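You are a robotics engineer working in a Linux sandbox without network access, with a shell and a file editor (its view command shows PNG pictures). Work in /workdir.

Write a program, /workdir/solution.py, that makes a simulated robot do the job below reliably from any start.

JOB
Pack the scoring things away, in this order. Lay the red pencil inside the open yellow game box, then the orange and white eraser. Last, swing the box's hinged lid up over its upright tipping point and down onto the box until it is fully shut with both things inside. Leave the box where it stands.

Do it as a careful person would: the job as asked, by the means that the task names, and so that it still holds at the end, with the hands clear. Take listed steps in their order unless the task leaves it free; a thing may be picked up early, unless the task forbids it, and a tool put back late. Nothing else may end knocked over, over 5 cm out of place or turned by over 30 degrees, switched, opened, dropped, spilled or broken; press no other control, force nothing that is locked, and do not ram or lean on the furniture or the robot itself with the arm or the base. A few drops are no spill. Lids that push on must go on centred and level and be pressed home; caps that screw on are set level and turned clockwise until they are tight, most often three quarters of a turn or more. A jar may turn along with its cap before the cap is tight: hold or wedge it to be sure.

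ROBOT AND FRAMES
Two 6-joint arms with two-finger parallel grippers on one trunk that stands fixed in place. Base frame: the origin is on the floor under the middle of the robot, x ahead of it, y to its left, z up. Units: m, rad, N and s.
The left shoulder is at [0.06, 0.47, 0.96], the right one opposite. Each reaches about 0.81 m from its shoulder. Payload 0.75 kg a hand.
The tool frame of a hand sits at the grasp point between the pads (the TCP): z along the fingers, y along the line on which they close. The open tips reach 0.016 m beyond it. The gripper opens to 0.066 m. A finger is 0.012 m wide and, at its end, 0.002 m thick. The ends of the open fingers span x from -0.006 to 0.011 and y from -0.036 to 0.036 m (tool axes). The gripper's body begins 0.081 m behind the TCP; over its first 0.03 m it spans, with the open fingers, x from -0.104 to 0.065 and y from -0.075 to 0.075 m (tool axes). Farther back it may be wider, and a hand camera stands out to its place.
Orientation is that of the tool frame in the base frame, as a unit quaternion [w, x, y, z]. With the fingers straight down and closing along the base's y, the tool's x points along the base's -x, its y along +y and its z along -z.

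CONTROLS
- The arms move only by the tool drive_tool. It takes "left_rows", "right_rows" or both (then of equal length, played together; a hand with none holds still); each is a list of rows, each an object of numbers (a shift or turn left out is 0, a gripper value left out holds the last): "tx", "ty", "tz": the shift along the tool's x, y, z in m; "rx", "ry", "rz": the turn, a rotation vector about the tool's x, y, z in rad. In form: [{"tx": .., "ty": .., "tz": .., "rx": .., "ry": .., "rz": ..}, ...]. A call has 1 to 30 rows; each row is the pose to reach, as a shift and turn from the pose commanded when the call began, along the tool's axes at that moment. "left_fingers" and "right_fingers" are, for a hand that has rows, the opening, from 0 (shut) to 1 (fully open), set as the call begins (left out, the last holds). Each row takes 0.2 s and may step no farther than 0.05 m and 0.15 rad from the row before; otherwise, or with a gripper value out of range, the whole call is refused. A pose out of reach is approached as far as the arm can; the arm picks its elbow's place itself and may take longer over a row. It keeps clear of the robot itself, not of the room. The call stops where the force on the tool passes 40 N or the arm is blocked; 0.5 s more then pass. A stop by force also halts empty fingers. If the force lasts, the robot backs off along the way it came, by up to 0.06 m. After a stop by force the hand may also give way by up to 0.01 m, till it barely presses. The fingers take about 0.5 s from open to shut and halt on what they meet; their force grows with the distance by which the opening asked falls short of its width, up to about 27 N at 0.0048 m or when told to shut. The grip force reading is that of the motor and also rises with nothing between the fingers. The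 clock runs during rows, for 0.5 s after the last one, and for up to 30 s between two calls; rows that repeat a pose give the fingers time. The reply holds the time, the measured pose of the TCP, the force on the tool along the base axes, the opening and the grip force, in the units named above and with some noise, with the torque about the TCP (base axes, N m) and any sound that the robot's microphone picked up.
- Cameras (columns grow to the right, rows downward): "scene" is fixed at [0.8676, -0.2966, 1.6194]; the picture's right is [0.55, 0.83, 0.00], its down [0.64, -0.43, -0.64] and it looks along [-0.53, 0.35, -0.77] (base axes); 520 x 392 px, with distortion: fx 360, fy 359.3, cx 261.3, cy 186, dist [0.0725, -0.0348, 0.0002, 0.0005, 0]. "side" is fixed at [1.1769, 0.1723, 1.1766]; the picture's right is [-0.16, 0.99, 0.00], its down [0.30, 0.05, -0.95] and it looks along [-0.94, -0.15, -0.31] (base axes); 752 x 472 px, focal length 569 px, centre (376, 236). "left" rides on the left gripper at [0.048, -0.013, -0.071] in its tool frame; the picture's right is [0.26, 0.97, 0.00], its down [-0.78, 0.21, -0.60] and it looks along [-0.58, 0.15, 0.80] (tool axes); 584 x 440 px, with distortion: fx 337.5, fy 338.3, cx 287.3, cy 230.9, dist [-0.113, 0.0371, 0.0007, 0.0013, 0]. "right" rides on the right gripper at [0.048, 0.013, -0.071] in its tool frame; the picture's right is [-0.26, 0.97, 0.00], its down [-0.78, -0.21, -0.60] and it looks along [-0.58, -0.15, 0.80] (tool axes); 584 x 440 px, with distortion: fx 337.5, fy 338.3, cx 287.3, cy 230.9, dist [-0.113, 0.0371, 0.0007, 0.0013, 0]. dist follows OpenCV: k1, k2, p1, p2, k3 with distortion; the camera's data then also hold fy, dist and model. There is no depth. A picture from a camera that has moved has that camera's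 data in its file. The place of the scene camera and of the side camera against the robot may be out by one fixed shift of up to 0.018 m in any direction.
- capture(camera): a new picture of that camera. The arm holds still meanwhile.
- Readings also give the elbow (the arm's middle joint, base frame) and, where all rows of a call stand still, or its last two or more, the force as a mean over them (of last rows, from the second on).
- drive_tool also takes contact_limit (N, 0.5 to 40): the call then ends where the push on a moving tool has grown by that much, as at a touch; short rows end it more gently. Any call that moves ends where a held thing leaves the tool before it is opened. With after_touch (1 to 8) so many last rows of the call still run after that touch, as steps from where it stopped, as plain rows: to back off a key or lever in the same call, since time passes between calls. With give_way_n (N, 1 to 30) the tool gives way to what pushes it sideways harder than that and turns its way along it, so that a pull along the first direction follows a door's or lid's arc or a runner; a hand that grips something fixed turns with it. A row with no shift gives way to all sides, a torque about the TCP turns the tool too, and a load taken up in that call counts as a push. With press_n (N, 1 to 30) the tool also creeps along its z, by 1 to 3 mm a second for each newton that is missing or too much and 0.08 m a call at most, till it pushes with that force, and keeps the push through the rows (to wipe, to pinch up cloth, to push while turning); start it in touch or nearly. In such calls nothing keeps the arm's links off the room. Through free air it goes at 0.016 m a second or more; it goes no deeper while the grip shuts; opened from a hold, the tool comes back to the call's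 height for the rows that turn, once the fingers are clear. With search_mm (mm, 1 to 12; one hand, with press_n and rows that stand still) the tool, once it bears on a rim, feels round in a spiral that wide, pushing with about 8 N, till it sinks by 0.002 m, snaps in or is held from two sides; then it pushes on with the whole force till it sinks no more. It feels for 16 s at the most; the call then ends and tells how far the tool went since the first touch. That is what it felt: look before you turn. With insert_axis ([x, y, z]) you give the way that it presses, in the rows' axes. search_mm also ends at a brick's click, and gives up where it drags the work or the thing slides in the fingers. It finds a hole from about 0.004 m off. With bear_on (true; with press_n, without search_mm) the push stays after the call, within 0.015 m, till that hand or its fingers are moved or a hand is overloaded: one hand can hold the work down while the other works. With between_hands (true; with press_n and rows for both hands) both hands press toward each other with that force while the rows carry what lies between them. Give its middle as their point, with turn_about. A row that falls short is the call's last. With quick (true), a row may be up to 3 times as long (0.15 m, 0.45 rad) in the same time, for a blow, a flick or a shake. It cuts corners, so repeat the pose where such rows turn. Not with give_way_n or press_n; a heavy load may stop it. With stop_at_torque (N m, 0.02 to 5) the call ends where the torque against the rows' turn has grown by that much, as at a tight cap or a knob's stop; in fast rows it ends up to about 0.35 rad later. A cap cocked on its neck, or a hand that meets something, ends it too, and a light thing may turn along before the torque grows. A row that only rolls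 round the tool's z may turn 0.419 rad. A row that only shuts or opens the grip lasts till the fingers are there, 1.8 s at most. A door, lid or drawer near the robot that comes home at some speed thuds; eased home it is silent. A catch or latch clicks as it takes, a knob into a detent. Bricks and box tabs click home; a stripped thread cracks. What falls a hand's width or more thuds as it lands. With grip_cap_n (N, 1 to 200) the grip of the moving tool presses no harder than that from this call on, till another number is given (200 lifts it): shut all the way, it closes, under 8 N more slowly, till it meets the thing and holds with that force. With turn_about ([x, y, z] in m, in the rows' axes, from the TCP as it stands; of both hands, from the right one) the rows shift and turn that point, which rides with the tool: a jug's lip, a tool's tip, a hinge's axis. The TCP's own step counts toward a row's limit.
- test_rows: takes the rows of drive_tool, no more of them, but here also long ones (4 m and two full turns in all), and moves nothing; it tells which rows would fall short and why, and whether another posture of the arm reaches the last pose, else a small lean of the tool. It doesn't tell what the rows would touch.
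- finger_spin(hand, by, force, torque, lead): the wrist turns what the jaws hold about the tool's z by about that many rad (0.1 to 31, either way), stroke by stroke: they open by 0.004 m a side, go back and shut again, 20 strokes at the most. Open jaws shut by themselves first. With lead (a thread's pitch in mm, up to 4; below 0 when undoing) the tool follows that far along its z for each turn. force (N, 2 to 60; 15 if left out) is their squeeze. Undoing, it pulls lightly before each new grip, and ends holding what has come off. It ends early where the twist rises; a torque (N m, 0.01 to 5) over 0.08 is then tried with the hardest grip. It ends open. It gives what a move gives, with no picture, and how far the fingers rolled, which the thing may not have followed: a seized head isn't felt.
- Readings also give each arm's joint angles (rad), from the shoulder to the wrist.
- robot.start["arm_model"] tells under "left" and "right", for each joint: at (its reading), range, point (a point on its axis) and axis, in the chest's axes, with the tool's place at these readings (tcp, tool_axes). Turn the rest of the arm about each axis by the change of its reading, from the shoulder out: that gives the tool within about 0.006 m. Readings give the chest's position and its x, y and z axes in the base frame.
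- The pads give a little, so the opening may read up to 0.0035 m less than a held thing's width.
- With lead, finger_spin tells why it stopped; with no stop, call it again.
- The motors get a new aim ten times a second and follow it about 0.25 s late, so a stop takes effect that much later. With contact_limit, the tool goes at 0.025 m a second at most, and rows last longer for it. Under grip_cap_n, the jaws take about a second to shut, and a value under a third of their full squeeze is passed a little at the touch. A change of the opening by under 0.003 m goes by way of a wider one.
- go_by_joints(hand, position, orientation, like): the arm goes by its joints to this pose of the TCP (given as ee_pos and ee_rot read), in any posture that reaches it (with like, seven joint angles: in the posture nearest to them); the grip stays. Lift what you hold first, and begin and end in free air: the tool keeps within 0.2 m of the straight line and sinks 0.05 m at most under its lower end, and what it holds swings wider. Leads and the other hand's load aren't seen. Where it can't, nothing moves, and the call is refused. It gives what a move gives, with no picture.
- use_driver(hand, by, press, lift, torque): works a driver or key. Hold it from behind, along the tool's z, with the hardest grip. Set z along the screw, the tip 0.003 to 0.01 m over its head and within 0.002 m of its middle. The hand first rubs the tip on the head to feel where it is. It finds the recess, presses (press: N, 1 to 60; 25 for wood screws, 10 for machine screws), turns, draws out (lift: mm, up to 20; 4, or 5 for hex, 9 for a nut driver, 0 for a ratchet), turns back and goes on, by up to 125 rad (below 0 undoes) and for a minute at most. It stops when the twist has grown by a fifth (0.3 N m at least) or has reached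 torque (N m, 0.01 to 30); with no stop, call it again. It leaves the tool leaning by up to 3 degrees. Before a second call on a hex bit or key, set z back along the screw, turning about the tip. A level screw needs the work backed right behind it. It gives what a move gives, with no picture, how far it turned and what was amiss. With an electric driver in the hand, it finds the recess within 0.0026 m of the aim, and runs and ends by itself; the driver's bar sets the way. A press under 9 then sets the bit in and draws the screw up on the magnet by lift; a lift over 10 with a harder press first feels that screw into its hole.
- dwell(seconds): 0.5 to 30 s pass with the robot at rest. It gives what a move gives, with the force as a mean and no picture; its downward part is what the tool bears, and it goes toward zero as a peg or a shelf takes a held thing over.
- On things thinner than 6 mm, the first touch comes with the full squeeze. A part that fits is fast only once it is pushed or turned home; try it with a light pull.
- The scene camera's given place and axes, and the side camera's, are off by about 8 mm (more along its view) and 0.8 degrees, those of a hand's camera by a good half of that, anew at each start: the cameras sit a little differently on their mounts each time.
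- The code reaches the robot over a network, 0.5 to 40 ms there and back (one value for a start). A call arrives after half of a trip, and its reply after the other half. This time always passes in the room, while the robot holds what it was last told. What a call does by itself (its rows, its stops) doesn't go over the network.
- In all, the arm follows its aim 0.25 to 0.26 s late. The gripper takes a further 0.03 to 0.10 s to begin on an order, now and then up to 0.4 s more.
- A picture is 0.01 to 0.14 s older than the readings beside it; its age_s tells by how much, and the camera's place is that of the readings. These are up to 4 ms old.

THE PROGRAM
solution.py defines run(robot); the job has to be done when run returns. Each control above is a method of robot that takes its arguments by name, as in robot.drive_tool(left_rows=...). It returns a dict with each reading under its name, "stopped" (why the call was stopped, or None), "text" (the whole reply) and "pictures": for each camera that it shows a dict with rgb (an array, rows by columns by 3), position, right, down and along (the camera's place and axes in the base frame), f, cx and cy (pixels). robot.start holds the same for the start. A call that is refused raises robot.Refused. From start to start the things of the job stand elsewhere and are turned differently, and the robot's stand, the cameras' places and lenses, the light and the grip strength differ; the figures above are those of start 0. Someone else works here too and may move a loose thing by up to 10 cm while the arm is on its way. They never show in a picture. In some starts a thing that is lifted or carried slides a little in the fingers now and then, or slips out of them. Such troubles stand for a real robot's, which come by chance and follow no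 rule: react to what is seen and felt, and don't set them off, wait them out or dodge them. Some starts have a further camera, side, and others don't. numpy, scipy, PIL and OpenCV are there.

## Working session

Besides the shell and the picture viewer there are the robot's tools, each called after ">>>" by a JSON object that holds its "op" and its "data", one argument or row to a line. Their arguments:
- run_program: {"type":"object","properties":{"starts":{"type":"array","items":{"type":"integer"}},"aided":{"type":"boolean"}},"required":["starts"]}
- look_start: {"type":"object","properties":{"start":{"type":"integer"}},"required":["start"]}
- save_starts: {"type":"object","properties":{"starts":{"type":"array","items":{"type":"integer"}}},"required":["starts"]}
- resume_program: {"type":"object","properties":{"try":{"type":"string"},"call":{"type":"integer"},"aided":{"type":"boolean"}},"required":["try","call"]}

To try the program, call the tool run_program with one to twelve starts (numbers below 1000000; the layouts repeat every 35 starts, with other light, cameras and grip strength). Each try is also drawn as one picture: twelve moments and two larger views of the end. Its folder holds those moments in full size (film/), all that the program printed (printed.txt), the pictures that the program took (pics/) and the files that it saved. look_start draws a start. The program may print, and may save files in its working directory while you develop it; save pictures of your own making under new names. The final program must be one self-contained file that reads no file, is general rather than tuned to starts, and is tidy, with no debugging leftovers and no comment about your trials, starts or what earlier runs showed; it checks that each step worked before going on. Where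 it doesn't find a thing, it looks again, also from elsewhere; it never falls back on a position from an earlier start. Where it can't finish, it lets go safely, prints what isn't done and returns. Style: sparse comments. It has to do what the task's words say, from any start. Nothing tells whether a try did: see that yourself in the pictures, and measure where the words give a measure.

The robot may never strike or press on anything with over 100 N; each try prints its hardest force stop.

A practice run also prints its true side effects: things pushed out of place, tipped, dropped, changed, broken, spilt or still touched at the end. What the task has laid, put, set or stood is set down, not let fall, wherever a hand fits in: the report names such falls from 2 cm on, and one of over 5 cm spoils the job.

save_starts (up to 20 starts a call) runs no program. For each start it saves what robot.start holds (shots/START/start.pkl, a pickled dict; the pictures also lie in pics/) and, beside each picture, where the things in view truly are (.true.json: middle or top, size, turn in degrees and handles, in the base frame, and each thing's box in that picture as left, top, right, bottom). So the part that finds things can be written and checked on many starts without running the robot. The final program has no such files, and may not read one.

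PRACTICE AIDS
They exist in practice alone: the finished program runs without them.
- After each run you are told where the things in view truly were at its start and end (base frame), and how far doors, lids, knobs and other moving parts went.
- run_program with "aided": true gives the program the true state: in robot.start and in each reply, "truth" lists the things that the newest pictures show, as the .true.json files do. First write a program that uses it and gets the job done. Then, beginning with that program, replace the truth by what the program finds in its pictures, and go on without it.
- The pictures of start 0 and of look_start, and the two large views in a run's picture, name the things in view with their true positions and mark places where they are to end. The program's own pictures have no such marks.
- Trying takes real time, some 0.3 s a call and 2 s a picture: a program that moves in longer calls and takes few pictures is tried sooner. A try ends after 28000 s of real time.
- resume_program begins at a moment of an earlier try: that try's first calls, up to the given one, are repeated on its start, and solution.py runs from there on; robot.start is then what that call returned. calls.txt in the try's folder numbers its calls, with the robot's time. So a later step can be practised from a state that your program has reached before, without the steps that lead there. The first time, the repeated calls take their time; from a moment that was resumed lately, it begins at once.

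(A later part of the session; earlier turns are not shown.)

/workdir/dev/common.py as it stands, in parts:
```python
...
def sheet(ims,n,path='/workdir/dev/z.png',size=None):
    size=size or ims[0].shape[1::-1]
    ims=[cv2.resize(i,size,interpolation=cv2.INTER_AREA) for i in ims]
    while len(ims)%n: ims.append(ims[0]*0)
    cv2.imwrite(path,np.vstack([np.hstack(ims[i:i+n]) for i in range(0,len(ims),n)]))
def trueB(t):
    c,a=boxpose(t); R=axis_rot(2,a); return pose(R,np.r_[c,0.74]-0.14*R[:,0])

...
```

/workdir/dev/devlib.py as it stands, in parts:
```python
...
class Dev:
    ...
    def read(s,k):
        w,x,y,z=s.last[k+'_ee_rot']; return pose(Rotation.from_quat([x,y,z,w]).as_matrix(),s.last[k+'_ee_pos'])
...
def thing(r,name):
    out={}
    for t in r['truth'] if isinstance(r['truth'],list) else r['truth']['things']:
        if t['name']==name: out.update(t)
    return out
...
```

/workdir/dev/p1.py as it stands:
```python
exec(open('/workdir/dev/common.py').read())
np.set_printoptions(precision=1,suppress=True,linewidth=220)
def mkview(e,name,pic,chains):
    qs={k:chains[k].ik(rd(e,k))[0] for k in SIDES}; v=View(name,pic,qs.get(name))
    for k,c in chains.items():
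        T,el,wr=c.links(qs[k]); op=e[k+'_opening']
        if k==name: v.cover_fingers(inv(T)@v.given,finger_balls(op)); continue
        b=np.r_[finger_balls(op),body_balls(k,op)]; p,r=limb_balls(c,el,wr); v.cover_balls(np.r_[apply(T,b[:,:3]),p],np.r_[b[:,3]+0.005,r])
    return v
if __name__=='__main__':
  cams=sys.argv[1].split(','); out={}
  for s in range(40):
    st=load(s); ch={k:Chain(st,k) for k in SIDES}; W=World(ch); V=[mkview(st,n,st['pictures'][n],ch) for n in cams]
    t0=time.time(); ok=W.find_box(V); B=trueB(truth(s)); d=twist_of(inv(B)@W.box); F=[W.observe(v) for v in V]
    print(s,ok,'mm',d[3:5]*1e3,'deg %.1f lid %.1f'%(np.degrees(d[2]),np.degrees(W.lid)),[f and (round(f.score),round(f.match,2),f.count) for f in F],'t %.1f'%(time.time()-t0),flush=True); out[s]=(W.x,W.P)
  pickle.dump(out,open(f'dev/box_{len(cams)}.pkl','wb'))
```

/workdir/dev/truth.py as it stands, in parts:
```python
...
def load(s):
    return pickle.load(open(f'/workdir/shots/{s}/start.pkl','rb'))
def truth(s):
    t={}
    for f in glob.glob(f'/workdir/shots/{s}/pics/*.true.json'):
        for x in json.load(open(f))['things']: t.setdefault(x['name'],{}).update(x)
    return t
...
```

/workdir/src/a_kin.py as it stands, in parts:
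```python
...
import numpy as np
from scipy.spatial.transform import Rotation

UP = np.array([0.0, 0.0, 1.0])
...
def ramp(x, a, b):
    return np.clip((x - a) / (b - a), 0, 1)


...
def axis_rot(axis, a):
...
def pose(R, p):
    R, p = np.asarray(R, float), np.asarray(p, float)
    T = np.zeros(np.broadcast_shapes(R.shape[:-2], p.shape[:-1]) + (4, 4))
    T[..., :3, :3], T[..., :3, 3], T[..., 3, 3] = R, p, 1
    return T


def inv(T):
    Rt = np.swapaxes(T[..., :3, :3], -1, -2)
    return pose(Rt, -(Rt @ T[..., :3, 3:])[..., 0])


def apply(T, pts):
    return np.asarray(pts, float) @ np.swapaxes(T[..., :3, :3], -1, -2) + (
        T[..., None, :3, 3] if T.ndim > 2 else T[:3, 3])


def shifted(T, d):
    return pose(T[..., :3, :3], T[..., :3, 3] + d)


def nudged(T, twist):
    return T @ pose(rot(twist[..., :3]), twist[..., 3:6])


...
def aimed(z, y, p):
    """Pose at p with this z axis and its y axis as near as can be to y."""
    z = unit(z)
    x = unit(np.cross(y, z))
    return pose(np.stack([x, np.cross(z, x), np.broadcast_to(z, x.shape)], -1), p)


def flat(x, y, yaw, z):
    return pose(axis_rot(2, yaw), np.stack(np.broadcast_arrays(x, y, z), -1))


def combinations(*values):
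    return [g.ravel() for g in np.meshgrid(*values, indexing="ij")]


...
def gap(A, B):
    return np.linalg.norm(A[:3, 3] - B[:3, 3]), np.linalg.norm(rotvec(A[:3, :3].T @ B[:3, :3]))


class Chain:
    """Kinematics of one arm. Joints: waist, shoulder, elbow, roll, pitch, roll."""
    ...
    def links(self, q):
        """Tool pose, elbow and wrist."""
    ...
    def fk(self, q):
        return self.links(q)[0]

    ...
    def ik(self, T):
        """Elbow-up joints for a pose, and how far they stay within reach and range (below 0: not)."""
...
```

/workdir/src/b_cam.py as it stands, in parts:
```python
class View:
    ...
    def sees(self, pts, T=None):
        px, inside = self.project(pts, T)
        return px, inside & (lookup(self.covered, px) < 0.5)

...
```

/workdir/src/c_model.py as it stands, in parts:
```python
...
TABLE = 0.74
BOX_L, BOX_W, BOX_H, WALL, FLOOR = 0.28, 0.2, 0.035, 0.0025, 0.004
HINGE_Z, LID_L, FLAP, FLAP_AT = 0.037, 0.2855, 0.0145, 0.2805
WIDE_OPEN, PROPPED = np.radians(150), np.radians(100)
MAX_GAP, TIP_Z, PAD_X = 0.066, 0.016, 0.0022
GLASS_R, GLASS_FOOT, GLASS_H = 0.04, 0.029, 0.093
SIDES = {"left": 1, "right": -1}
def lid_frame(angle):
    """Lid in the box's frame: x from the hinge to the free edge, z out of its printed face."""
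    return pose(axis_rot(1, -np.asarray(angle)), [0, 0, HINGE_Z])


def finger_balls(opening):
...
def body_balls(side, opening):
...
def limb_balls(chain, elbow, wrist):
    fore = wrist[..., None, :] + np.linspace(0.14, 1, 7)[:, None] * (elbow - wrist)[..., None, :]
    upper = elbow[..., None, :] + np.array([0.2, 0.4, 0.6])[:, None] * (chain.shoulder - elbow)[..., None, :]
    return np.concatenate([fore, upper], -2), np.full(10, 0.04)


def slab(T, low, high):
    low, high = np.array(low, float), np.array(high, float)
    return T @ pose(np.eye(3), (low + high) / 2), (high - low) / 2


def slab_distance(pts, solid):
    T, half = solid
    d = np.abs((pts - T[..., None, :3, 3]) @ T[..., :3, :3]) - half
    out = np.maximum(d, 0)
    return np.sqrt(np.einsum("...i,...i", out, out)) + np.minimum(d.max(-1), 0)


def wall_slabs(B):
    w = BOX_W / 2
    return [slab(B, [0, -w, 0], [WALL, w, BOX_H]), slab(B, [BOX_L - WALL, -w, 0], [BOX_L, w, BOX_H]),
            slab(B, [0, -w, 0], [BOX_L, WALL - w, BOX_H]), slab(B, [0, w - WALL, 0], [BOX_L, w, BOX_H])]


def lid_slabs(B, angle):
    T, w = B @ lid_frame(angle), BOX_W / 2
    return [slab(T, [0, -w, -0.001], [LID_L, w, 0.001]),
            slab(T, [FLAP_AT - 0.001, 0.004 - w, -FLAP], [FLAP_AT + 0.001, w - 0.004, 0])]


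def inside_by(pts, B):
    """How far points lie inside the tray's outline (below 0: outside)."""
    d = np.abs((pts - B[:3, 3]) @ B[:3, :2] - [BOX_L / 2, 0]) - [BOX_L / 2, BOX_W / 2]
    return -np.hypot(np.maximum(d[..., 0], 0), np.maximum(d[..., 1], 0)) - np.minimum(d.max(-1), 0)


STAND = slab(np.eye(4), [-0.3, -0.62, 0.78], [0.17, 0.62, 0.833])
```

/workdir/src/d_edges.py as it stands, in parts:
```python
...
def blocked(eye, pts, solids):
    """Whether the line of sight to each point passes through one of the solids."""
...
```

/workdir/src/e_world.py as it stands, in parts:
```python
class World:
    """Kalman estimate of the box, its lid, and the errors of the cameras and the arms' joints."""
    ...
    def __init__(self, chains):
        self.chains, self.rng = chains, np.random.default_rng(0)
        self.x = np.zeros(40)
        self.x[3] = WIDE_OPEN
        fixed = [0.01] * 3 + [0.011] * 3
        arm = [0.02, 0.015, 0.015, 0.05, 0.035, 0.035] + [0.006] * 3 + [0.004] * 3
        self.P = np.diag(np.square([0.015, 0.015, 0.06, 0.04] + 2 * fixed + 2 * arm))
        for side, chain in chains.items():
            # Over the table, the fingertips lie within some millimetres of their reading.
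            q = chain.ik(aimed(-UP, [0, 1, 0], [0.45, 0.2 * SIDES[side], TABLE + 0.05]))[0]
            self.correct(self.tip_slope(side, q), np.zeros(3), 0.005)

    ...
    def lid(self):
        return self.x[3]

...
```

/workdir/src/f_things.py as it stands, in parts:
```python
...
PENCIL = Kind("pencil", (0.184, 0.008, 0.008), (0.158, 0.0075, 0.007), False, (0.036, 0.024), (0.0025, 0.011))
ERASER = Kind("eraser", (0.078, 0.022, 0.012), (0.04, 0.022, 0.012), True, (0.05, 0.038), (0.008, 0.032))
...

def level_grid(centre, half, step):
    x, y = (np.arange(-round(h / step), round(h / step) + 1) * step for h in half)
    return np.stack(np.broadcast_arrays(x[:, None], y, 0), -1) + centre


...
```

```bash
cd /workdir; cp -r src old/src2
sed -i 's/^from scipy.spatial.transform import Rotation/from scipy.sparse.csgraph import dijkstra\nfrom scipy.spatial.transform import Rotation/' src/a_kin.py
cat > src/g_plan.py <<'E'


Room = namedtuple("Room", "spare tips body")
Grasp = namedtuple("Grasp", "cost opening path grip")
Place = namedtuple("Place", "cost path")
Swing = namedtuple("Swing", "cost edge flip steps")
JOINT_REACH = np.array([0.5, 0.45, 0.35, 0.16, 0.2, 0.09])
DOWN, NO_LOAD = np.diag([-1.0, 1, -1]), np.zeros((0, 4))
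HOVER, CARRY, RELEASE = 0.034, 0.052, 0.012
BITE, PLAY, RIM_GAP = 0.021, 0.009, 0.007


def thing_balls(kind, T):
    length, width, height = kind.size
    r = height / 2
    x, y = combinations(np.linspace(-1, 1, int(length / 0.014)) * (length / 2 - r), np.unique([r - width / 2, width / 2 - r]))
    return np.c_[apply(T, np.c_[x, y, 0 * x + r]), 0 * x + r]


def travel(a, b):
    return np.linalg.norm((b - a) * JOINT_REACH, axis=-1)


def dense(path, step=0.008):
    return np.concatenate([np.linspace(a, b, int(travel(a, b) / step) + 2) for a, b in zip(path, path[1:])])


def standing(R, spot, opening):
    """Tool poses with the lowest edge of the fingertips resting at a spot."""
    balls = finger_balls(opening)
    tip = R @ np.array([PAD_X, 0, TIP_Z])
    lowest = (R[..., 2, :] @ balls[:, :3].T - balls[:, 3]).min(-1)
    return pose(R, spot - np.concatenate([tip[..., :2], lowest[..., None]], -1))


def fork(edge, flip, angle, dip, veer, radius, bite=BITE, carry=0.0, out=0.0):
    """Pose in the box's frame, and opening, of fingers that lie loosely astride a side edge of the lid.

    carry 1 puts the edge on the finger inside the lid, -1 on the one outside; out draws the fingers back.
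    """
    L = lid_frame(angle)
    radial, normal, inward = L[..., :3, 0], L[..., :3, 2], np.array([0, -edge, 0])
    z = np.stack(np.broadcast_arrays(np.sin(veer) * np.cos(dip), -edge * np.cos(veer) * np.cos(dip), -np.sin(dip)), -1)
    slant = np.arctan2((z * normal).sum(-1), z @ inward)
    opening = (2 * PLAY + BITE * np.abs(np.tan(slant))) / np.cos(slant)
    deep = bite + opening / 2 * np.abs(np.sin(slant))
    across = (bite - BITE / 2) * np.tan(slant) + carry * PLAY
    tips = (L[..., :3, 3] + np.asarray(radius)[..., None] * radial + (deep - BOX_W / 2)[..., None] * inward
            + across[..., None] * normal)
    back = TIP_Z + out * (deep + opening / 2 * np.abs(np.sin(slant)) + 0.02) / (z @ inward)
    return aimed(z, flip * np.cross(radial, z), tips - back[..., None] * z), opening


def lowest_angle(dip, radius, bite=BITE):
    """The lid's angle when the finger under it is just clear of the tray's rim."""
    return (RIM_GAP + BOX_H - HINGE_Z + (0.0024 + 0.37 * bite / np.cos(dip)) / np.cos(dip)) / radius


class Planner:
    """Chooses postures and paths for one arm. Costs are infinite for what does not fit."""

    def __init__(self, world, side):
        self.world, self.side, self.chain = world, side, world.chains[side]

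    def room(self, Q, opening, load=NO_LOAD, margin=0.008, lid=None):
        """For each posture: the room to spare, and the heights of the fingers (or load) and of the rest."""
        world = self.world
        T, elbow, wrist = self.chain.links(Q)
        tips, body = np.r_[finger_balls(opening), load], body_balls(self.side, opening)
        limbs, thick = limb_balls(self.chain, elbow, wrist)
        pts = np.concatenate([apply(T, np.r_[tips, body][:, :3]), limbs], -2)
        radii, n = np.r_[tips[:, 3], body[:, 3], thick], len(tips)
        margins = np.r_[np.full(n, margin), 0.005 + 0.07 * np.linalg.norm(body[:, :3], axis=1), 0 * thick + 0.015]
        solids = wall_slabs(world.box) + lid_slabs(world.box, world.lid if lid is None else lid) + [STAND]
        solids += [slab(T, [-k.size[0] / 2, -k.size[1] / 2, 0], [k.size[0] / 2, k.size[1] / 2, k.size[2]])
                   for k, T in world.laid.items()]
        d = np.min([slab_distance(pts, solid) for solid in solids], 0)
        for glass in world.glasses:
            d = np.minimum(d, post_distance(pts, glass, GLASS_R + 0.01, TABLE + GLASS_H + 0.003))
        height = pts[..., 2] - TABLE
        d[:, n:] = np.minimum(d[:, n:], height[:, n:])
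        d[:, :-10] = np.minimum(d[:, :-10], post_distance(pts[:, :-10], self.chain.shoulder, 0.07, 1.02))
        own = np.linalg.norm(pts[:, n:-12, None] - limbs[:, None, 1:], axis=-1).min(-1)
        d[:, n:-12] = np.minimum(d[:, n:-12], own - 0.015)
        return Room((d - radii - margins).min(1), (height - radii)[:, :n].min(1), (height - radii)[:, n:].min(1))

    def rate(self, T, opening, **options):
        """Joints for tool poses, and a cost for tight room, joints near their ends and a low hand."""
        Q, slack = self.chain.ik(T)
        cost, ok = np.full(slack.shape, np.inf), slack > 0.08
        if ok.any():
            room = self.room(Q[ok], opening, **options)
            strain = ramp(room.spare, 0.025, 0) ** 2 + ramp(slack[ok], 0.35, 0.08) ** 2 + ramp(room.body, 0.11, 0.02) / 2
            cost[ok] = np.where(room.spare > 0, strain, np.inf)
        return Q, cost

    def rate_lines(self, T, opening, **options):
        """As rate, for short runs of poses along the last axis."""
        Q, cost = self.rate(T, opening, **options)
        return Q, np.where(np.abs(np.diff(Q, axis=-2)).max((-1, -2)) < 0.45, cost.max(-1), np.inf)

    def route(self, start, goal, opening, load=NO_LOAD):
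        """Joint path between two postures: high with an empty hand, low with a load."""
        ends, rng = self.room(np.array([start, goal]), opening, load), self.world.rng
        least_spare, least_height = min(0, ends.spare.min() - 0.002), min(0.024, ends.tips.min() - 0.002)

        def strain(Q):
            room = self.room(Q, opening, load)
            height = np.abs(room.tips - CARRY) / 0.02 if len(load) else 3 * ramp(room.tips, 0.13, 0.02)
            height += 3 * ramp(room.body, 0.12, 0.04) + 8 * ramp(room.spare, 0.025, -0.005) ** 2
            return np.where((room.spare > least_spare) & (room.tips > least_height), 1 + height, np.inf)

        for spread in (0.05, 0.1, 0.16, 0.22):
            share = np.clip(rng.uniform(-0.3, 1.3, (240, 1)), 0, 1)
            noise = rng.normal(size=(240, 6)) * spread * rng.random((240, 1))
            T = nudged(self.chain.fk(start + share * (goal - start)), noise * [2, 2, 2, 0, 0, 0])
            noise[:, 5] = np.abs(noise[:, 5]) * 2 if spread > 0.1 or not len(load) else noise[:, 5] / 8
            Q, slack = self.chain.ik(shifted(T, noise[:, 3:]))
            nodes = np.r_[[start, goal], Q[slack > 0.08]]
            at = strain(nodes)
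            nodes, at = nodes[at < np.inf], at[at < np.inf]
            length = travel(nodes[:, None], nodes)
            cost, tried = length * (at[:, None] + at) / 2 + 0.03, np.zeros(length.shape, bool)
            cost[0, 1] = cost[1, 0] = 0.01
            for left in range(250, -1, -1):
                total, after = dijkstra(cost if left else np.where(tried, cost, np.inf), indices=1, return_predecessors=True)
                if total[0] == np.inf:
                    break
                path = [0]
                while path[-1] != 1:
                    path.append(after[path[-1]])
                fresh = [(i, j) for i, j in zip(path, path[1:]) if not tried[i, j]]
                if not fresh:
                    return dense(nodes[path])
                for i, j in fresh:
                    cost[i, j] = cost[j, i] = length[i, j] * strain(dense(nodes[[i, j]])).mean() + 0.03
                    tried[i, j] = tried[j, i] = True
        return None

    def vantage(self, view, now, opening, targets, weights, reach):
        """Posture from which the hand's camera sees most of the weighted targets, and its merit."""
        rng, n, weights = self.world.rng, 3000, weights / weights.sum()
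        mount = inv(self.chain.fk(view.joints)) @ view.given
        focus = targets[rng.choice(len(targets), (n, 3), p=weights)].mean(1)
        turn, rise = rng.uniform(0, 2 * np.pi, n), rng.uniform(0.5, 1.5, n)
        ray = np.c_[np.cos(turn) * np.cos(rise), np.sin(turn) * np.cos(rise), -np.sin(rise)]
        cameras = aimed(ray, rng.normal(size=(n, 3)), focus - ray * rng.uniform(*reach, (n, 1)))
        cameras = nudged(cameras, np.array([-0.2, 0, 0, 0, 0, 0]))
        Q, cost = self.rate(cameras @ inv(mount), opening, margin=0.03)
        cost += 2 * ramp((cameras @ inv(mount))[:, 2, 3] - TABLE, 0.14, 0.06) + 0.5 * travel(now, Q)
        cost += 2 * ramp((cameras @ inv(mount))[:, 2, 2], -0.5, -0.1)
        Q, cameras, cost = Q[cost < np.inf], cameras[cost < np.inf], cost[cost < np.inf]
        if not len(Q):
            return None, -np.inf
        merit = sight(self.world, view, targets, cameras) @ weights - 0.15 * cost
        return Q[merit.argmax()], merit.max()

    def grasps(self, kind, thing, lid=None):
        """Ways to pinch a lying thing, best first; each path runs from the grip up to the hover."""
        turns, spots = ([0, 0.3, -0.3], [0]) if kind.orange else ([0], [0, 0.025, -0.025])
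        back, turn, along, pitch, roll, slant = combinations([0, np.pi], turns, spots, np.linspace(-0.87, 0.87, 11),
                                                             [0, 0.17, -0.17], [0, 1])
        R = thing[:3, :3] @ axis_rot(2, back + turn) @ axis_rot(0, roll) @ axis_rot(1, pitch) @ DOWN
        way = np.where(slant[:, None], R[:, :, 2] / R[:, 2:, 2], UP)
        bias = 0.8 * pitch ** 2 + 3 * np.abs(roll) + 1.5 * np.abs(turn) + 14 * np.abs(along) + 0.1 * slant
        found = []
        for narrow, opening in enumerate(kind.openings):
            G = standing(R, thing[:3, 3] + along[:, None] * thing[:3, 0], opening)
            Q, cost = self.rate_lines(shifted(G[:, None], way[:, None] * np.linspace(0, HOVER, 4)[:, None]), opening, lid=lid)
            cost += bias + 0.4 * narrow
            grips = inv(G) @ pose(thing[:3, :3] @ axis_rot(2, turn), thing[:3, 3])
            found += [Grasp(cost[i], opening, Q[i], grips[i]) for i in np.flatnonzero(cost < np.inf)]
        return sorted(found, key=lambda grasp: grasp.cost)

    def place(self, kind, grip, now, lid=None):
        """Where in the tray to lay the held thing; the path runs from there up."""
        x, y, yaw = combinations(np.linspace(0.045, 0.235, 9), np.linspace(-0.06, 0.06, 7), np.arange(0, 2 * np.pi, np.pi / 10))
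        spots = self.world.box @ flat(x, y, yaw, FLOOR)
        ends = apply(spots, thing_balls(kind, np.eye(4))[:, :3])
        inside = inside_by(ends, self.world.box).min(1)
        ok = inside > 0.024
        for other, T in self.world.laid.items():
            apart = np.linalg.norm(ends[:, :, None] - thing_balls(other, T)[:, :3], axis=-1).min((1, 2))
            inside, ok = np.minimum(inside, apart - 0.01), ok & (apart > 0.035)
        T = shifted((spots[ok] @ inv(grip))[:, None], np.linspace(0, CARRY - FLOOR, 3)[:, None] * UP)
        Q, cost = self.rate_lines(T, kind.size[1] + RELEASE, load=thing_balls(kind, grip), lid=lid)
        cost += 1.5 * ramp(inside[ok], 0.05, 0.02) + travel(now, Q[:, -1])
        return Place(cost.min(), Q[cost.argmin()]) if (cost < np.inf).any() else None

    def transfer(self, kind, thing, now, lid=None):
        """The best grasp that also lets this arm lay the thing in the tray; its cost counts both."""
        best, tried = None, []
        for grasp in self.grasps(kind, thing, lid):
            if len(tried) > 12 or best and grasp.cost > best.cost - 0.5:
                break
            if all(gap(grasp.grip, other)[1] > 0.25 for other in tried):
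                tried.append(grasp.grip)
                place = self.place(kind, grasp.grip, grasp.path[-1], lid)
                cost = grasp.cost + place.cost + 0.3 * travel(now, grasp.path[-1]) if place else np.inf
                if cost < (best.cost if best else np.inf):
                    best = grasp._replace(cost=cost)
        return best

    def swing(self, start, end):
        """The best way to lead the lid between two angles (end 0: down to the rim); steps hold angle, dip, veer, radius."""
        shapes = np.array(combinations(np.radians([20, 28, 36, 44]), np.radians([-28, -14, 0, 14, 28]), [0.12, 0.16, 0.2, 0.24]))
        dip, veer, radius = shapes
        near = (np.abs(shapes[:, :, None] - shapes[:, None]) < np.array([0.15, 0.25, 0.045])[:, None, None]).all(0)
        bias = 0.3 * (dip - 0.6) ** 2 + 0.5 * veer ** 2 + 3 * np.abs(radius - 0.21)
        angles, best = np.linspace(start, end or 0.1, int(abs(start - end) / 0.2) + 2), None
        for edge, flip in zip(*combinations([1, -1], [1, -1])):
            total, before, trail = None, None, []
            for i, angle in enumerate(angles):
                last = i == len(angles) - 1
                at = lowest_angle(dip, radius) + PLAY / radius if last and not end else angle + 0 * dip
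                Q, cost = self.rate_fork(edge, flip, at, shapes, i == 0 or last)
                cost += bias + (1.5 * (0.24 - radius) / 0.04 if last and not end else 0)
                if i:
                    step = travel(before[:, None], Q)
                    sums = total[:, None] + np.where(near & (step < 0.16), 60 * step ** 2, np.inf)
                    trail.append(sums.argmin(0))
                    cost += sums.min(0)
                total, before = cost, Q
                if total.min() == np.inf:
                    break
            if total.min() / len(angles) < (best.cost if best else np.inf):
                chosen = [total.argmin()]
                for choice in trail[::-1]:
                    chosen.append(choice[chosen[-1]])
                steps = np.c_[angles, shapes.T[chosen[::-1]]]
                steps[-1, 0] = end or lowest_angle(steps[-1, 1], steps[-1, 3])
                best = Swing(total.min() / len(angles), edge, flip, steps)
        return best

    def rate_fork(self, edge, flip, angles, shapes, entry):
        """Rates the fingers astride the lid, wherever it lies between them, and on entry also their way in."""
        poses, openings = fork(edge, flip, angles[:, None], *shapes[:, :, None], out=np.array([0, 0.5, 1] if entry else [0, 0]))
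        Q, cost = self.chain.ik(self.world.box @ poses[:, 0])[0], np.full(len(angles), np.inf)
        groups = np.c_[np.ceil(openings[:, 0] / 0.004) * 0.004, np.round(angles / 0.01) * 0.01]
        for opening, angle in np.unique(groups[groups[:, 0] < 0.06], axis=0):
            pick = (groups == [opening, angle]).all(1)
            cost[pick] = self.rate_lines(self.world.box @ poses[pick], opening, margin=0.003, lid=angle)[1]
        return Q, cost

    def press(self, now):
        """Path up from a spot near the front of the shut lid, for the closed fingertips."""
        x, y, yaw, pitch = combinations([0.17, 0.22, 0.26], [-0.07, 0, 0.07], np.arange(0, 2 * np.pi, np.pi / 6), np.linspace(-0.6, 0.6, 7))
        G = standing(axis_rot(2, yaw) @ axis_rot(1, pitch) @ DOWN, apply(self.world.box, np.c_[x, y, 0 * x + HINGE_Z]), 0)
        Q, cost = self.rate_lines(shifted(G[:, None], np.linspace(0.012, 0.06, 4)[:, None] * UP), 0, lid=0)
        cost += pitch ** 2 + 8 * (0.26 - x) + 2 * np.abs(y) + 0.5 * travel(now, Q[:, -1])
        return Place(cost.min(), Q[cost.argmin()]) if (cost < np.inf).any() else None
E
python3 - <<'E'
p='src/c_model.py'; s=open(p).read()
s=s.replace('''def wall_slabs(B):''','''def post_distance(pts, centre, radius, top):
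    side, over = np.hypot(pts[..., 0] - centre[0], pts[..., 1] - centre[1]) - radius, pts[..., 2] - top
    return np.hypot(np.maximum(side, 0), np.maximum(over, 0)) + np.minimum(np.maximum(side, over), 0)


def wall_slabs(B):''')
open(p,'w').write(s)
p='src/e_world.py'; s=open(p).read()
s=s.replace('''        self.x = np.zeros(40)
''','''        self.glasses, self.laid = [], {}
        self.x = np.zeros(40)
''')
open(p,'w').write(s)
p='src/f_things.py'; s=open(p).read()
s=s.replace('''def level_grid(''','''def sight(world, view, pts, T):
    """How well a camera at T shows each point, from 0 to 1."""
    eye = T[..., None, :3, 3]
    distance = np.linalg.norm(eye - pts, axis=-1)
    px, seen = view.sees(pts, T)
    seen &= ~blocked(eye, pts, [(S, half + 0.004) for S, half in world.solids()] + [STAND])
    border = np.minimum(px, [view.w, view.h] - px).min(-1)
    return seen * ramp(border, -20, 40) * ramp((eye - pts)[..., 2] / distance, 0.1, 0.75) * ramp(distance, 1.3, 0.35)


def level_grid(''')
open(p,'w').write(s)
E
cat > dev/q1.py <<'E'
exec(open('/workdir/dev/p1.py').read().split("if __name__")[0])
np.set_printoptions(precision=2,suppress=True,linewidth=220)
PARK={k:np.array([0.3*s,-0.34,1.585,0,1.6,0]) for k,s in SIDES.items()}
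GL={0:(.67,.3),2:(.69,.31),4:(.58,.3),6:(.73,.14),7:(.62,.27),8:(.73,.14),9:(.67,.29),11:(.57,.31),15:(.68,.39),16:(.67,.19),18:(.63,.35),20:(.63,.36),22:(.64,.45),23:(.62,.35),30:(.59,.3),31:(.63,.37),32:(.63,.25),33:(.63,.26),34:(.67,.3)}
def setup(s):
    st=load(s); t=truth(s); ch={k:Chain(st,k) for k in SIDES}; W=World(ch); B=trueB(t); W.x[:3]=B[0,3],B[1,3],np.arctan2(B[1,0],B[0,0])
    W.glasses=[np.array(GL[s])] if s in GL else []
    th={k:flat(*t[k.name]['centre'][:2],np.radians(t[k.name]['yaw']),TABLE) for k in(PENCIL,ERASER)}
    return st,W,th,{k:Planner(W,k) for k in SIDES}
if __name__=='__main__':
  for s in range(int(sys.argv[1]),35,2):
    st,W,th,P=setup(s); o=[]; t0=time.time()
    for a,b in((WIDE_OPEN,0),(WIDE_OPEN,PROPPED),(PROPPED,0)):
        r={k:P[k].swing(a,b) for k in SIDES}; o.append(' '.join('%s%.2f'%(k[0],x.cost) if x else '  -  ' for k,x in r.items()))
    t1=time.time()
    for kind in(PENCIL,ERASER):
        for lid in(WIDE_OPEN,PROPPED):
            r={k:P[k].transfer(kind,th[kind],PARK[k],lid) for k in SIDES}; o.append(' '.join('%s%.2f'%(k[0],x.cost) if x else '  -  ' for k,x in r.items()))
    print(s,' | '.join(o),'t %.1f %.1f'%(t1-t0,time.time()-t1),flush=True)
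E
export OMP_NUM_THREADS=1; time (python3 dev/q1.py 0 > /tmp/a.txt &  python3 dev/q1.py 1 > /tmp/b.txt; wait); cat /tmp/a.txt /tmp/b.txt | sort -n
```

```text
0 l0.96 r0.92 | l0.83 r0.88 | l1.00 r0.89 |   -   r0.83 |   -   r0.83 | l2.71   -   | l3.14   -   t 1.5 0.6
1   -   r0.99 |   -   r0.77 |   -   r0.89 |   -   r0.98 |   -   r0.98 | l1.04   -   | l1.04   -   t 0.8 0.6
2 l1.34 r0.95 | l0.81 r0.78 | l1.55 r0.85 |   -   r2.07 |   -   r2.15 | l1.76   -   |   -     -   t 1.3 1.1
3   -   r0.96 |   -   r0.77 |   -   r0.90 | l2.08 r1.07 | l2.08 r1.07 | l1.67   -   | l1.67   -   t 0.7 0.8
4   -   r1.08 |   -   r0.81 |   -   r1.04 |   -   r1.80 |   -   r2.13 | l1.25   -   | l1.25   -   t 0.8 1.2
5 l0.94 r1.27 | l0.86 r0.80 | l0.87 r1.43 |   -   r2.80 |   -     -   | l1.06   -   | l1.06   -   t 1.7 1.3
6 l1.13 r0.89 | l0.80 r0.79 | l1.31 r0.90 |   -   r0.77 |   -   r3.00 |   -   r1.71 |   -     -   t 1.6 1.2
7 l1.14 r0.94 | l0.79 r0.90 | l1.29 r0.91 |   -   r1.65 |   -   r1.65 |   -     -   |   -     -   t 2.1 1.2
8 l1.15 r0.92 | l0.80 r0.89 | l1.28 r0.89 |   -   r0.88 |   -   r0.88 | l3.10   -   |   -     -   t 1.6 0.5
9 l0.91 r0.91 | l0.84 r0.86 | l0.94 r0.90 |   -   r1.02 |   -   r1.13 | l2.28   -   | l2.39   -   t 1.5 0.6
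10   -   r1.10 |   -   r0.80 | l0.95 r1.19 | l4.73 r2.25 | l4.73 r4.89 | l4.22   -   | l4.22   -   t 0.8 0.6
11 l0.93 r0.91 | l0.87 r0.86 | l0.93 r0.89 |   -   r1.40 |   -   r2.02 | l0.93   -   | l1.11   -   t 1.5 1.0
12   -   r0.93 |   -   r0.77 |   -   r0.98 |   -   r2.07 |   -   r1.80 | l0.81   -   | l0.81   -   t 0.8 1.0
13 l1.41 r1.07 | l1.10 r0.79 | l0.91 r1.19 |   -     -   |   -     -   | l1.79   -   | l1.79   -   t 1.3 0.6
14   -     -   |   -   r0.80 |   -     -   |   -     -   |   -   r3.86 | l0.78   -   | l0.78   -   t 0.8 1.2
15   -   r0.92 | l0.81 r0.81 |   -   r0.94 |   -   r2.95 |   -   r2.95 | l2.77   -   |   -     -   t 1.2 1.3
16 l1.08 r1.02 | l0.79 r1.03 | l1.20 r0.91 |   -   r1.06 |   -   r1.06 | l4.55   -   | l3.97   -   t 1.4 1.2
17 l0.91   -   | l0.80 r0.81 | l0.94   -   |   -   r2.23 |   -     -   | l0.95   -   | l0.95   -   t 1.3 2.2
18   -   r0.99 |   -   r0.80 | l0.94 r1.04 |   -   r2.35 |   -     -   | l0.97   -   | l0.97   -   t 0.8 1.6
19 l0.93 r1.09 | l0.91 r0.81 | l0.89 r1.19 |   -   r3.01 |   -   r4.84 | l0.87   -   | l0.89   -   t 1.6 1.2
20   -   r1.09 |   -   r0.80 | l0.92 r1.19 |   -     -   |   -   r5.10 | l1.30   -   | l1.30   -   t 0.8 0.7
21   -   r0.92 |   -   r0.78 |   -   r0.97 |   -   r1.10 |   -   r1.10 | l1.08   -   | l1.08   -   t 0.8 0.6
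22 l0.91 r1.00 | l0.85 r0.82 | l0.90 r1.08 |   -   r4.14 |   -     -   | l0.84   -   | l0.99   -   t 1.4 1.3
23 l0.92 r0.93 | l0.86 r0.83 | l0.93 r0.97 |   -   r2.55 |   -   r3.84 | l0.89   -   | l1.06   -   t 1.5 1.8
24 l0.98   -   | l0.77   -   | l0.87   -   |   -   r1.29 |   -   r1.29 | l4.31   -   | l1.13   -   t 0.8 0.7
25 l0.91 r1.01 | l0.86 r0.81 | l0.90 r1.10 |   -   r5.53 |   -     -   | l0.79   -   | l1.05   -   t 1.4 1.2
26 l1.28 r0.95 | l0.80 r0.77 | l1.48 r0.91 |   -   r0.99 |   -   r0.99 | l1.13   -   |   -     -   t 1.4 1.0
27 l1.03 r1.22 | l1.10 r0.80 | l0.91 r1.36 | l2.36   -   | l2.33   -   | l1.28   -   | l1.28   -   t 1.2 1.3
28 l0.90 r0.90 | l0.81 r0.84 | l0.91 r0.90 |   -   r3.20 |   -   r4.38 | l1.60   -   | l2.67   -   t 1.4 1.4
29 l0.94   -   | l0.78 r0.86 | l0.99   -   |   -     -   |   -     -   | l0.91   -   | l0.91   -   t 1.2 0.9
30 l0.98 r1.25 | l0.84 r0.80 | l0.87 r1.41 |   -   r2.76 |   -     -   | l1.03   -   | l1.03   -   t 1.3 1.1
31   -   r0.95 | l0.80 r0.87 |   -   r0.92 |   -   r0.91 |   -   r0.91 | l2.66   -   | l5.48   -   t 1.4 1.1
32 l1.20 r0.95 | l0.80 r0.90 | l1.35 r0.90 |   -   r1.15 |   -   r1.15 | l2.75   -   | l5.20   -   t 1.3 0.8
33 l1.07 r1.01 | l0.79 r1.06 | l1.16 r0.91 |   -   r1.10 |   -   r1.10 |   -     -   | l3.78   -   t 1.3 0.8
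34 l0.97 r1.11 | l0.78 r0.79 | l0.87 r1.22 |   -   r1.52 |   -     -   | l1.09   -   | l1.09   -   t 1.4 1.0
real	0m41.261s
user	1m18.631s
sys	0m1.796s
```

```bash
cd /workdir; cat > dev/q2.py <<'E'
exec(open('/workdir/dev/q1.py').read().split("\nif __name__=='__main__':\n  for s in range(int")[0])
def top(s,W,th):
    im=np.full((420,560,3),255,np.uint8); f=lambda p:(int(280-p[1]*450),int(400-p[0]*450))
    def poly(P,c):
        cv2.polylines(im,[np.array([f(p) for p in P])],True,c,1,cv2.LINE_AA)
    poly(apply(W.box,[[0,-.1,0],[.28,-.1,0],[.28,.1,0],[0,.1,0]]),(0,150,200)); poly(apply(W.box,[[0,-.1,0],[-.247,-.1,0],[-.247,.1,0],[0,.1,0]]),(150,150,150))
    for k,T in th.items(): a,b=k.size[0]/2,k.size[1]/2; poly(apply(T,[[-a,-b,0],[a,-b,0],[a,b,0],[-a,b,0]]),(0,0,255))
    for g in W.glasses: cv2.circle(im,f(g),18,(255,0,0))
    for y in(-.47,.47):
        for r in(.06,.59,.74): cv2.circle(im,f((.06,y)),int(r*450),(0,200,0))
    cv2.line(im,f((.17,-.6)),f((.17,.6)),(0,0,0)); cv2.putText(im,str(s),(5,25),0,0.8,(0,0,255),2); return im
ims=[]
for s in (7,13,14,29,25,33,20,16,10):
    st,W,th,P=setup(s); ims.append(top(s,W,th))
    for kind in th:
        for k in SIDES:
            for lid in(WIDE_OPEN,PROPPED):
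                g=P[k].grasps(kind,th[kind],lid)
                if g: print(s,kind.name,k,round(np.degrees(lid)),len(g),'best %.2f'%g[0].cost,'pitches',sorted({round(np.degrees(np.arcsin(x.grip[2,0]))) for x in g}))
sheet(ims,3)
E
OMP_NUM_THREADS=1 python3 dev/q2.py
```

```text
7 pencil right 150 656 best 0.22 pitches [-50, -40, -30, -20, -10, 0, 10, 20, 30, 40, 50]
7 pencil right 100 656 best 0.22 pitches [-50, -40, -30, -20, -10, 0, 10, 20, 30, 40, 50]
7 eraser left 100 264 best 0.21 pitches [-50, -40, -30, -20, -10, 0, 10, 20, 30, 40]
13 pencil right 100 82 best 0.42 pitches [-40, -30, -20, -10, 0, 10]
13 eraser left 150 376 best 0.25 pitches [-20, -10, 0, 10, 20, 30, 40, 50]
13 eraser left 100 376 best 0.25 pitches [-20, -10, 0, 10, 20, 30, 40, 50]
14 pencil right 150 2 best 2.01 pitches [40]
14 pencil right 100 442 best 0.21 pitches [-30, -20, -10, 0, 10, 20, 30, 40, 50]
14 eraser left 150 616 best 0.21 pitches [-40, -30, -20, -10, 0, 10, 20, 30, 40, 50]
14 eraser left 100 616 best 0.21 pitches [-40, -30, -20, -10, 0, 10, 20, 30, 40, 50]
29 pencil right 150 517 best 0.21 pitches [-50, -40, -30, -20, -10, 0, 10, 20, 30, 40]
29 pencil right 100 467 best 0.21 pitches [-50, -40, -30, -20, -10, 0, 10, 20, 30]
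29 eraser left 150 404 best 0.21 pitches [-40, -30, -20, -10, 0, 10, 20, 30, 40, 50]
29 eraser left 100 404 best 0.21 pitches [-40, -30, -20, -10, 0, 10, 20, 30, 40, 50]
25 pencil right 150 326 best 0.21 pitches [-50, -40, -30, -20, -10, 0, 10, 20]
25 pencil right 100 326 best 0.21 pitches [-50, -40, -30, -20, -10, 0, 10, 20]
25 eraser left 150 562 best 0.21 pitches [-50, -40, -30, -20, -10, 0, 10, 20, 30, 40]
25 eraser left 100 552 best 0.21 pitches [-50, -40, -30, -20, -10, 0, 10, 20, 30, 40]
33 pencil right 150 673 best 0.21 pitches [-50, -40, -30, -20, -10, 0, 10, 20, 30, 40, 50]
33 pencil right 100 673 best 0.21 pitches [-50, -40, -30, -20, -10, 0, 10, 20, 30, 40, 50]
33 eraser left 100 173 best 0.60 pitches [-50, -40, -30, -20, -10]
20 pencil right 100 440 best 0.21 pitches [-50, -40, -30, -20, -10, 0, 10, 20, 30, 40, 50]
20 eraser left 150 381 best 0.21 pitches [-50, -40, -30, -20, -10, 0, 10, 20, 30, 40]
20 eraser left 100 381 best 0.21 pitches [-50, -40, -30, -20, -10, 0, 10, 20, 30, 40]
16 pencil right 150 702 best 0.21 pitches [-50, -40, -30, -20, -10, 0, 10, 20, 30, 40, 50]
16 pencil right 100 702 best 0.21 pitches [-50, -40, -30, -20, -10, 0, 10, 20, 30, 40, 50]
16 eraser left 150 4 best 2.80 pitches [50]
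16 eraser left 100 140 best 1.03 pitches [-50, -40, -30, -20, -10, 10, 20, 30, 40, 50]
10 pencil left 150 48 best 1.95 pitches [30, 40, 50]
10 pencil left 100 48 best 1.95 pitches [30, 40, 50]
10 pencil right 150 334 best 0.40 pitches [-10, 0, 10, 20, 30, 40, 50]
10 pencil right 100 538 best 0.25 pitches [-50, -40, -30, -20, -10, 0, 10, 20, 30, 40, 50]
10 eraser left 150 18 best 2.29 pitches [30, 40, 50]
10 eraser left 100 18 best 2.29 pitches [30, 40, 50]
```

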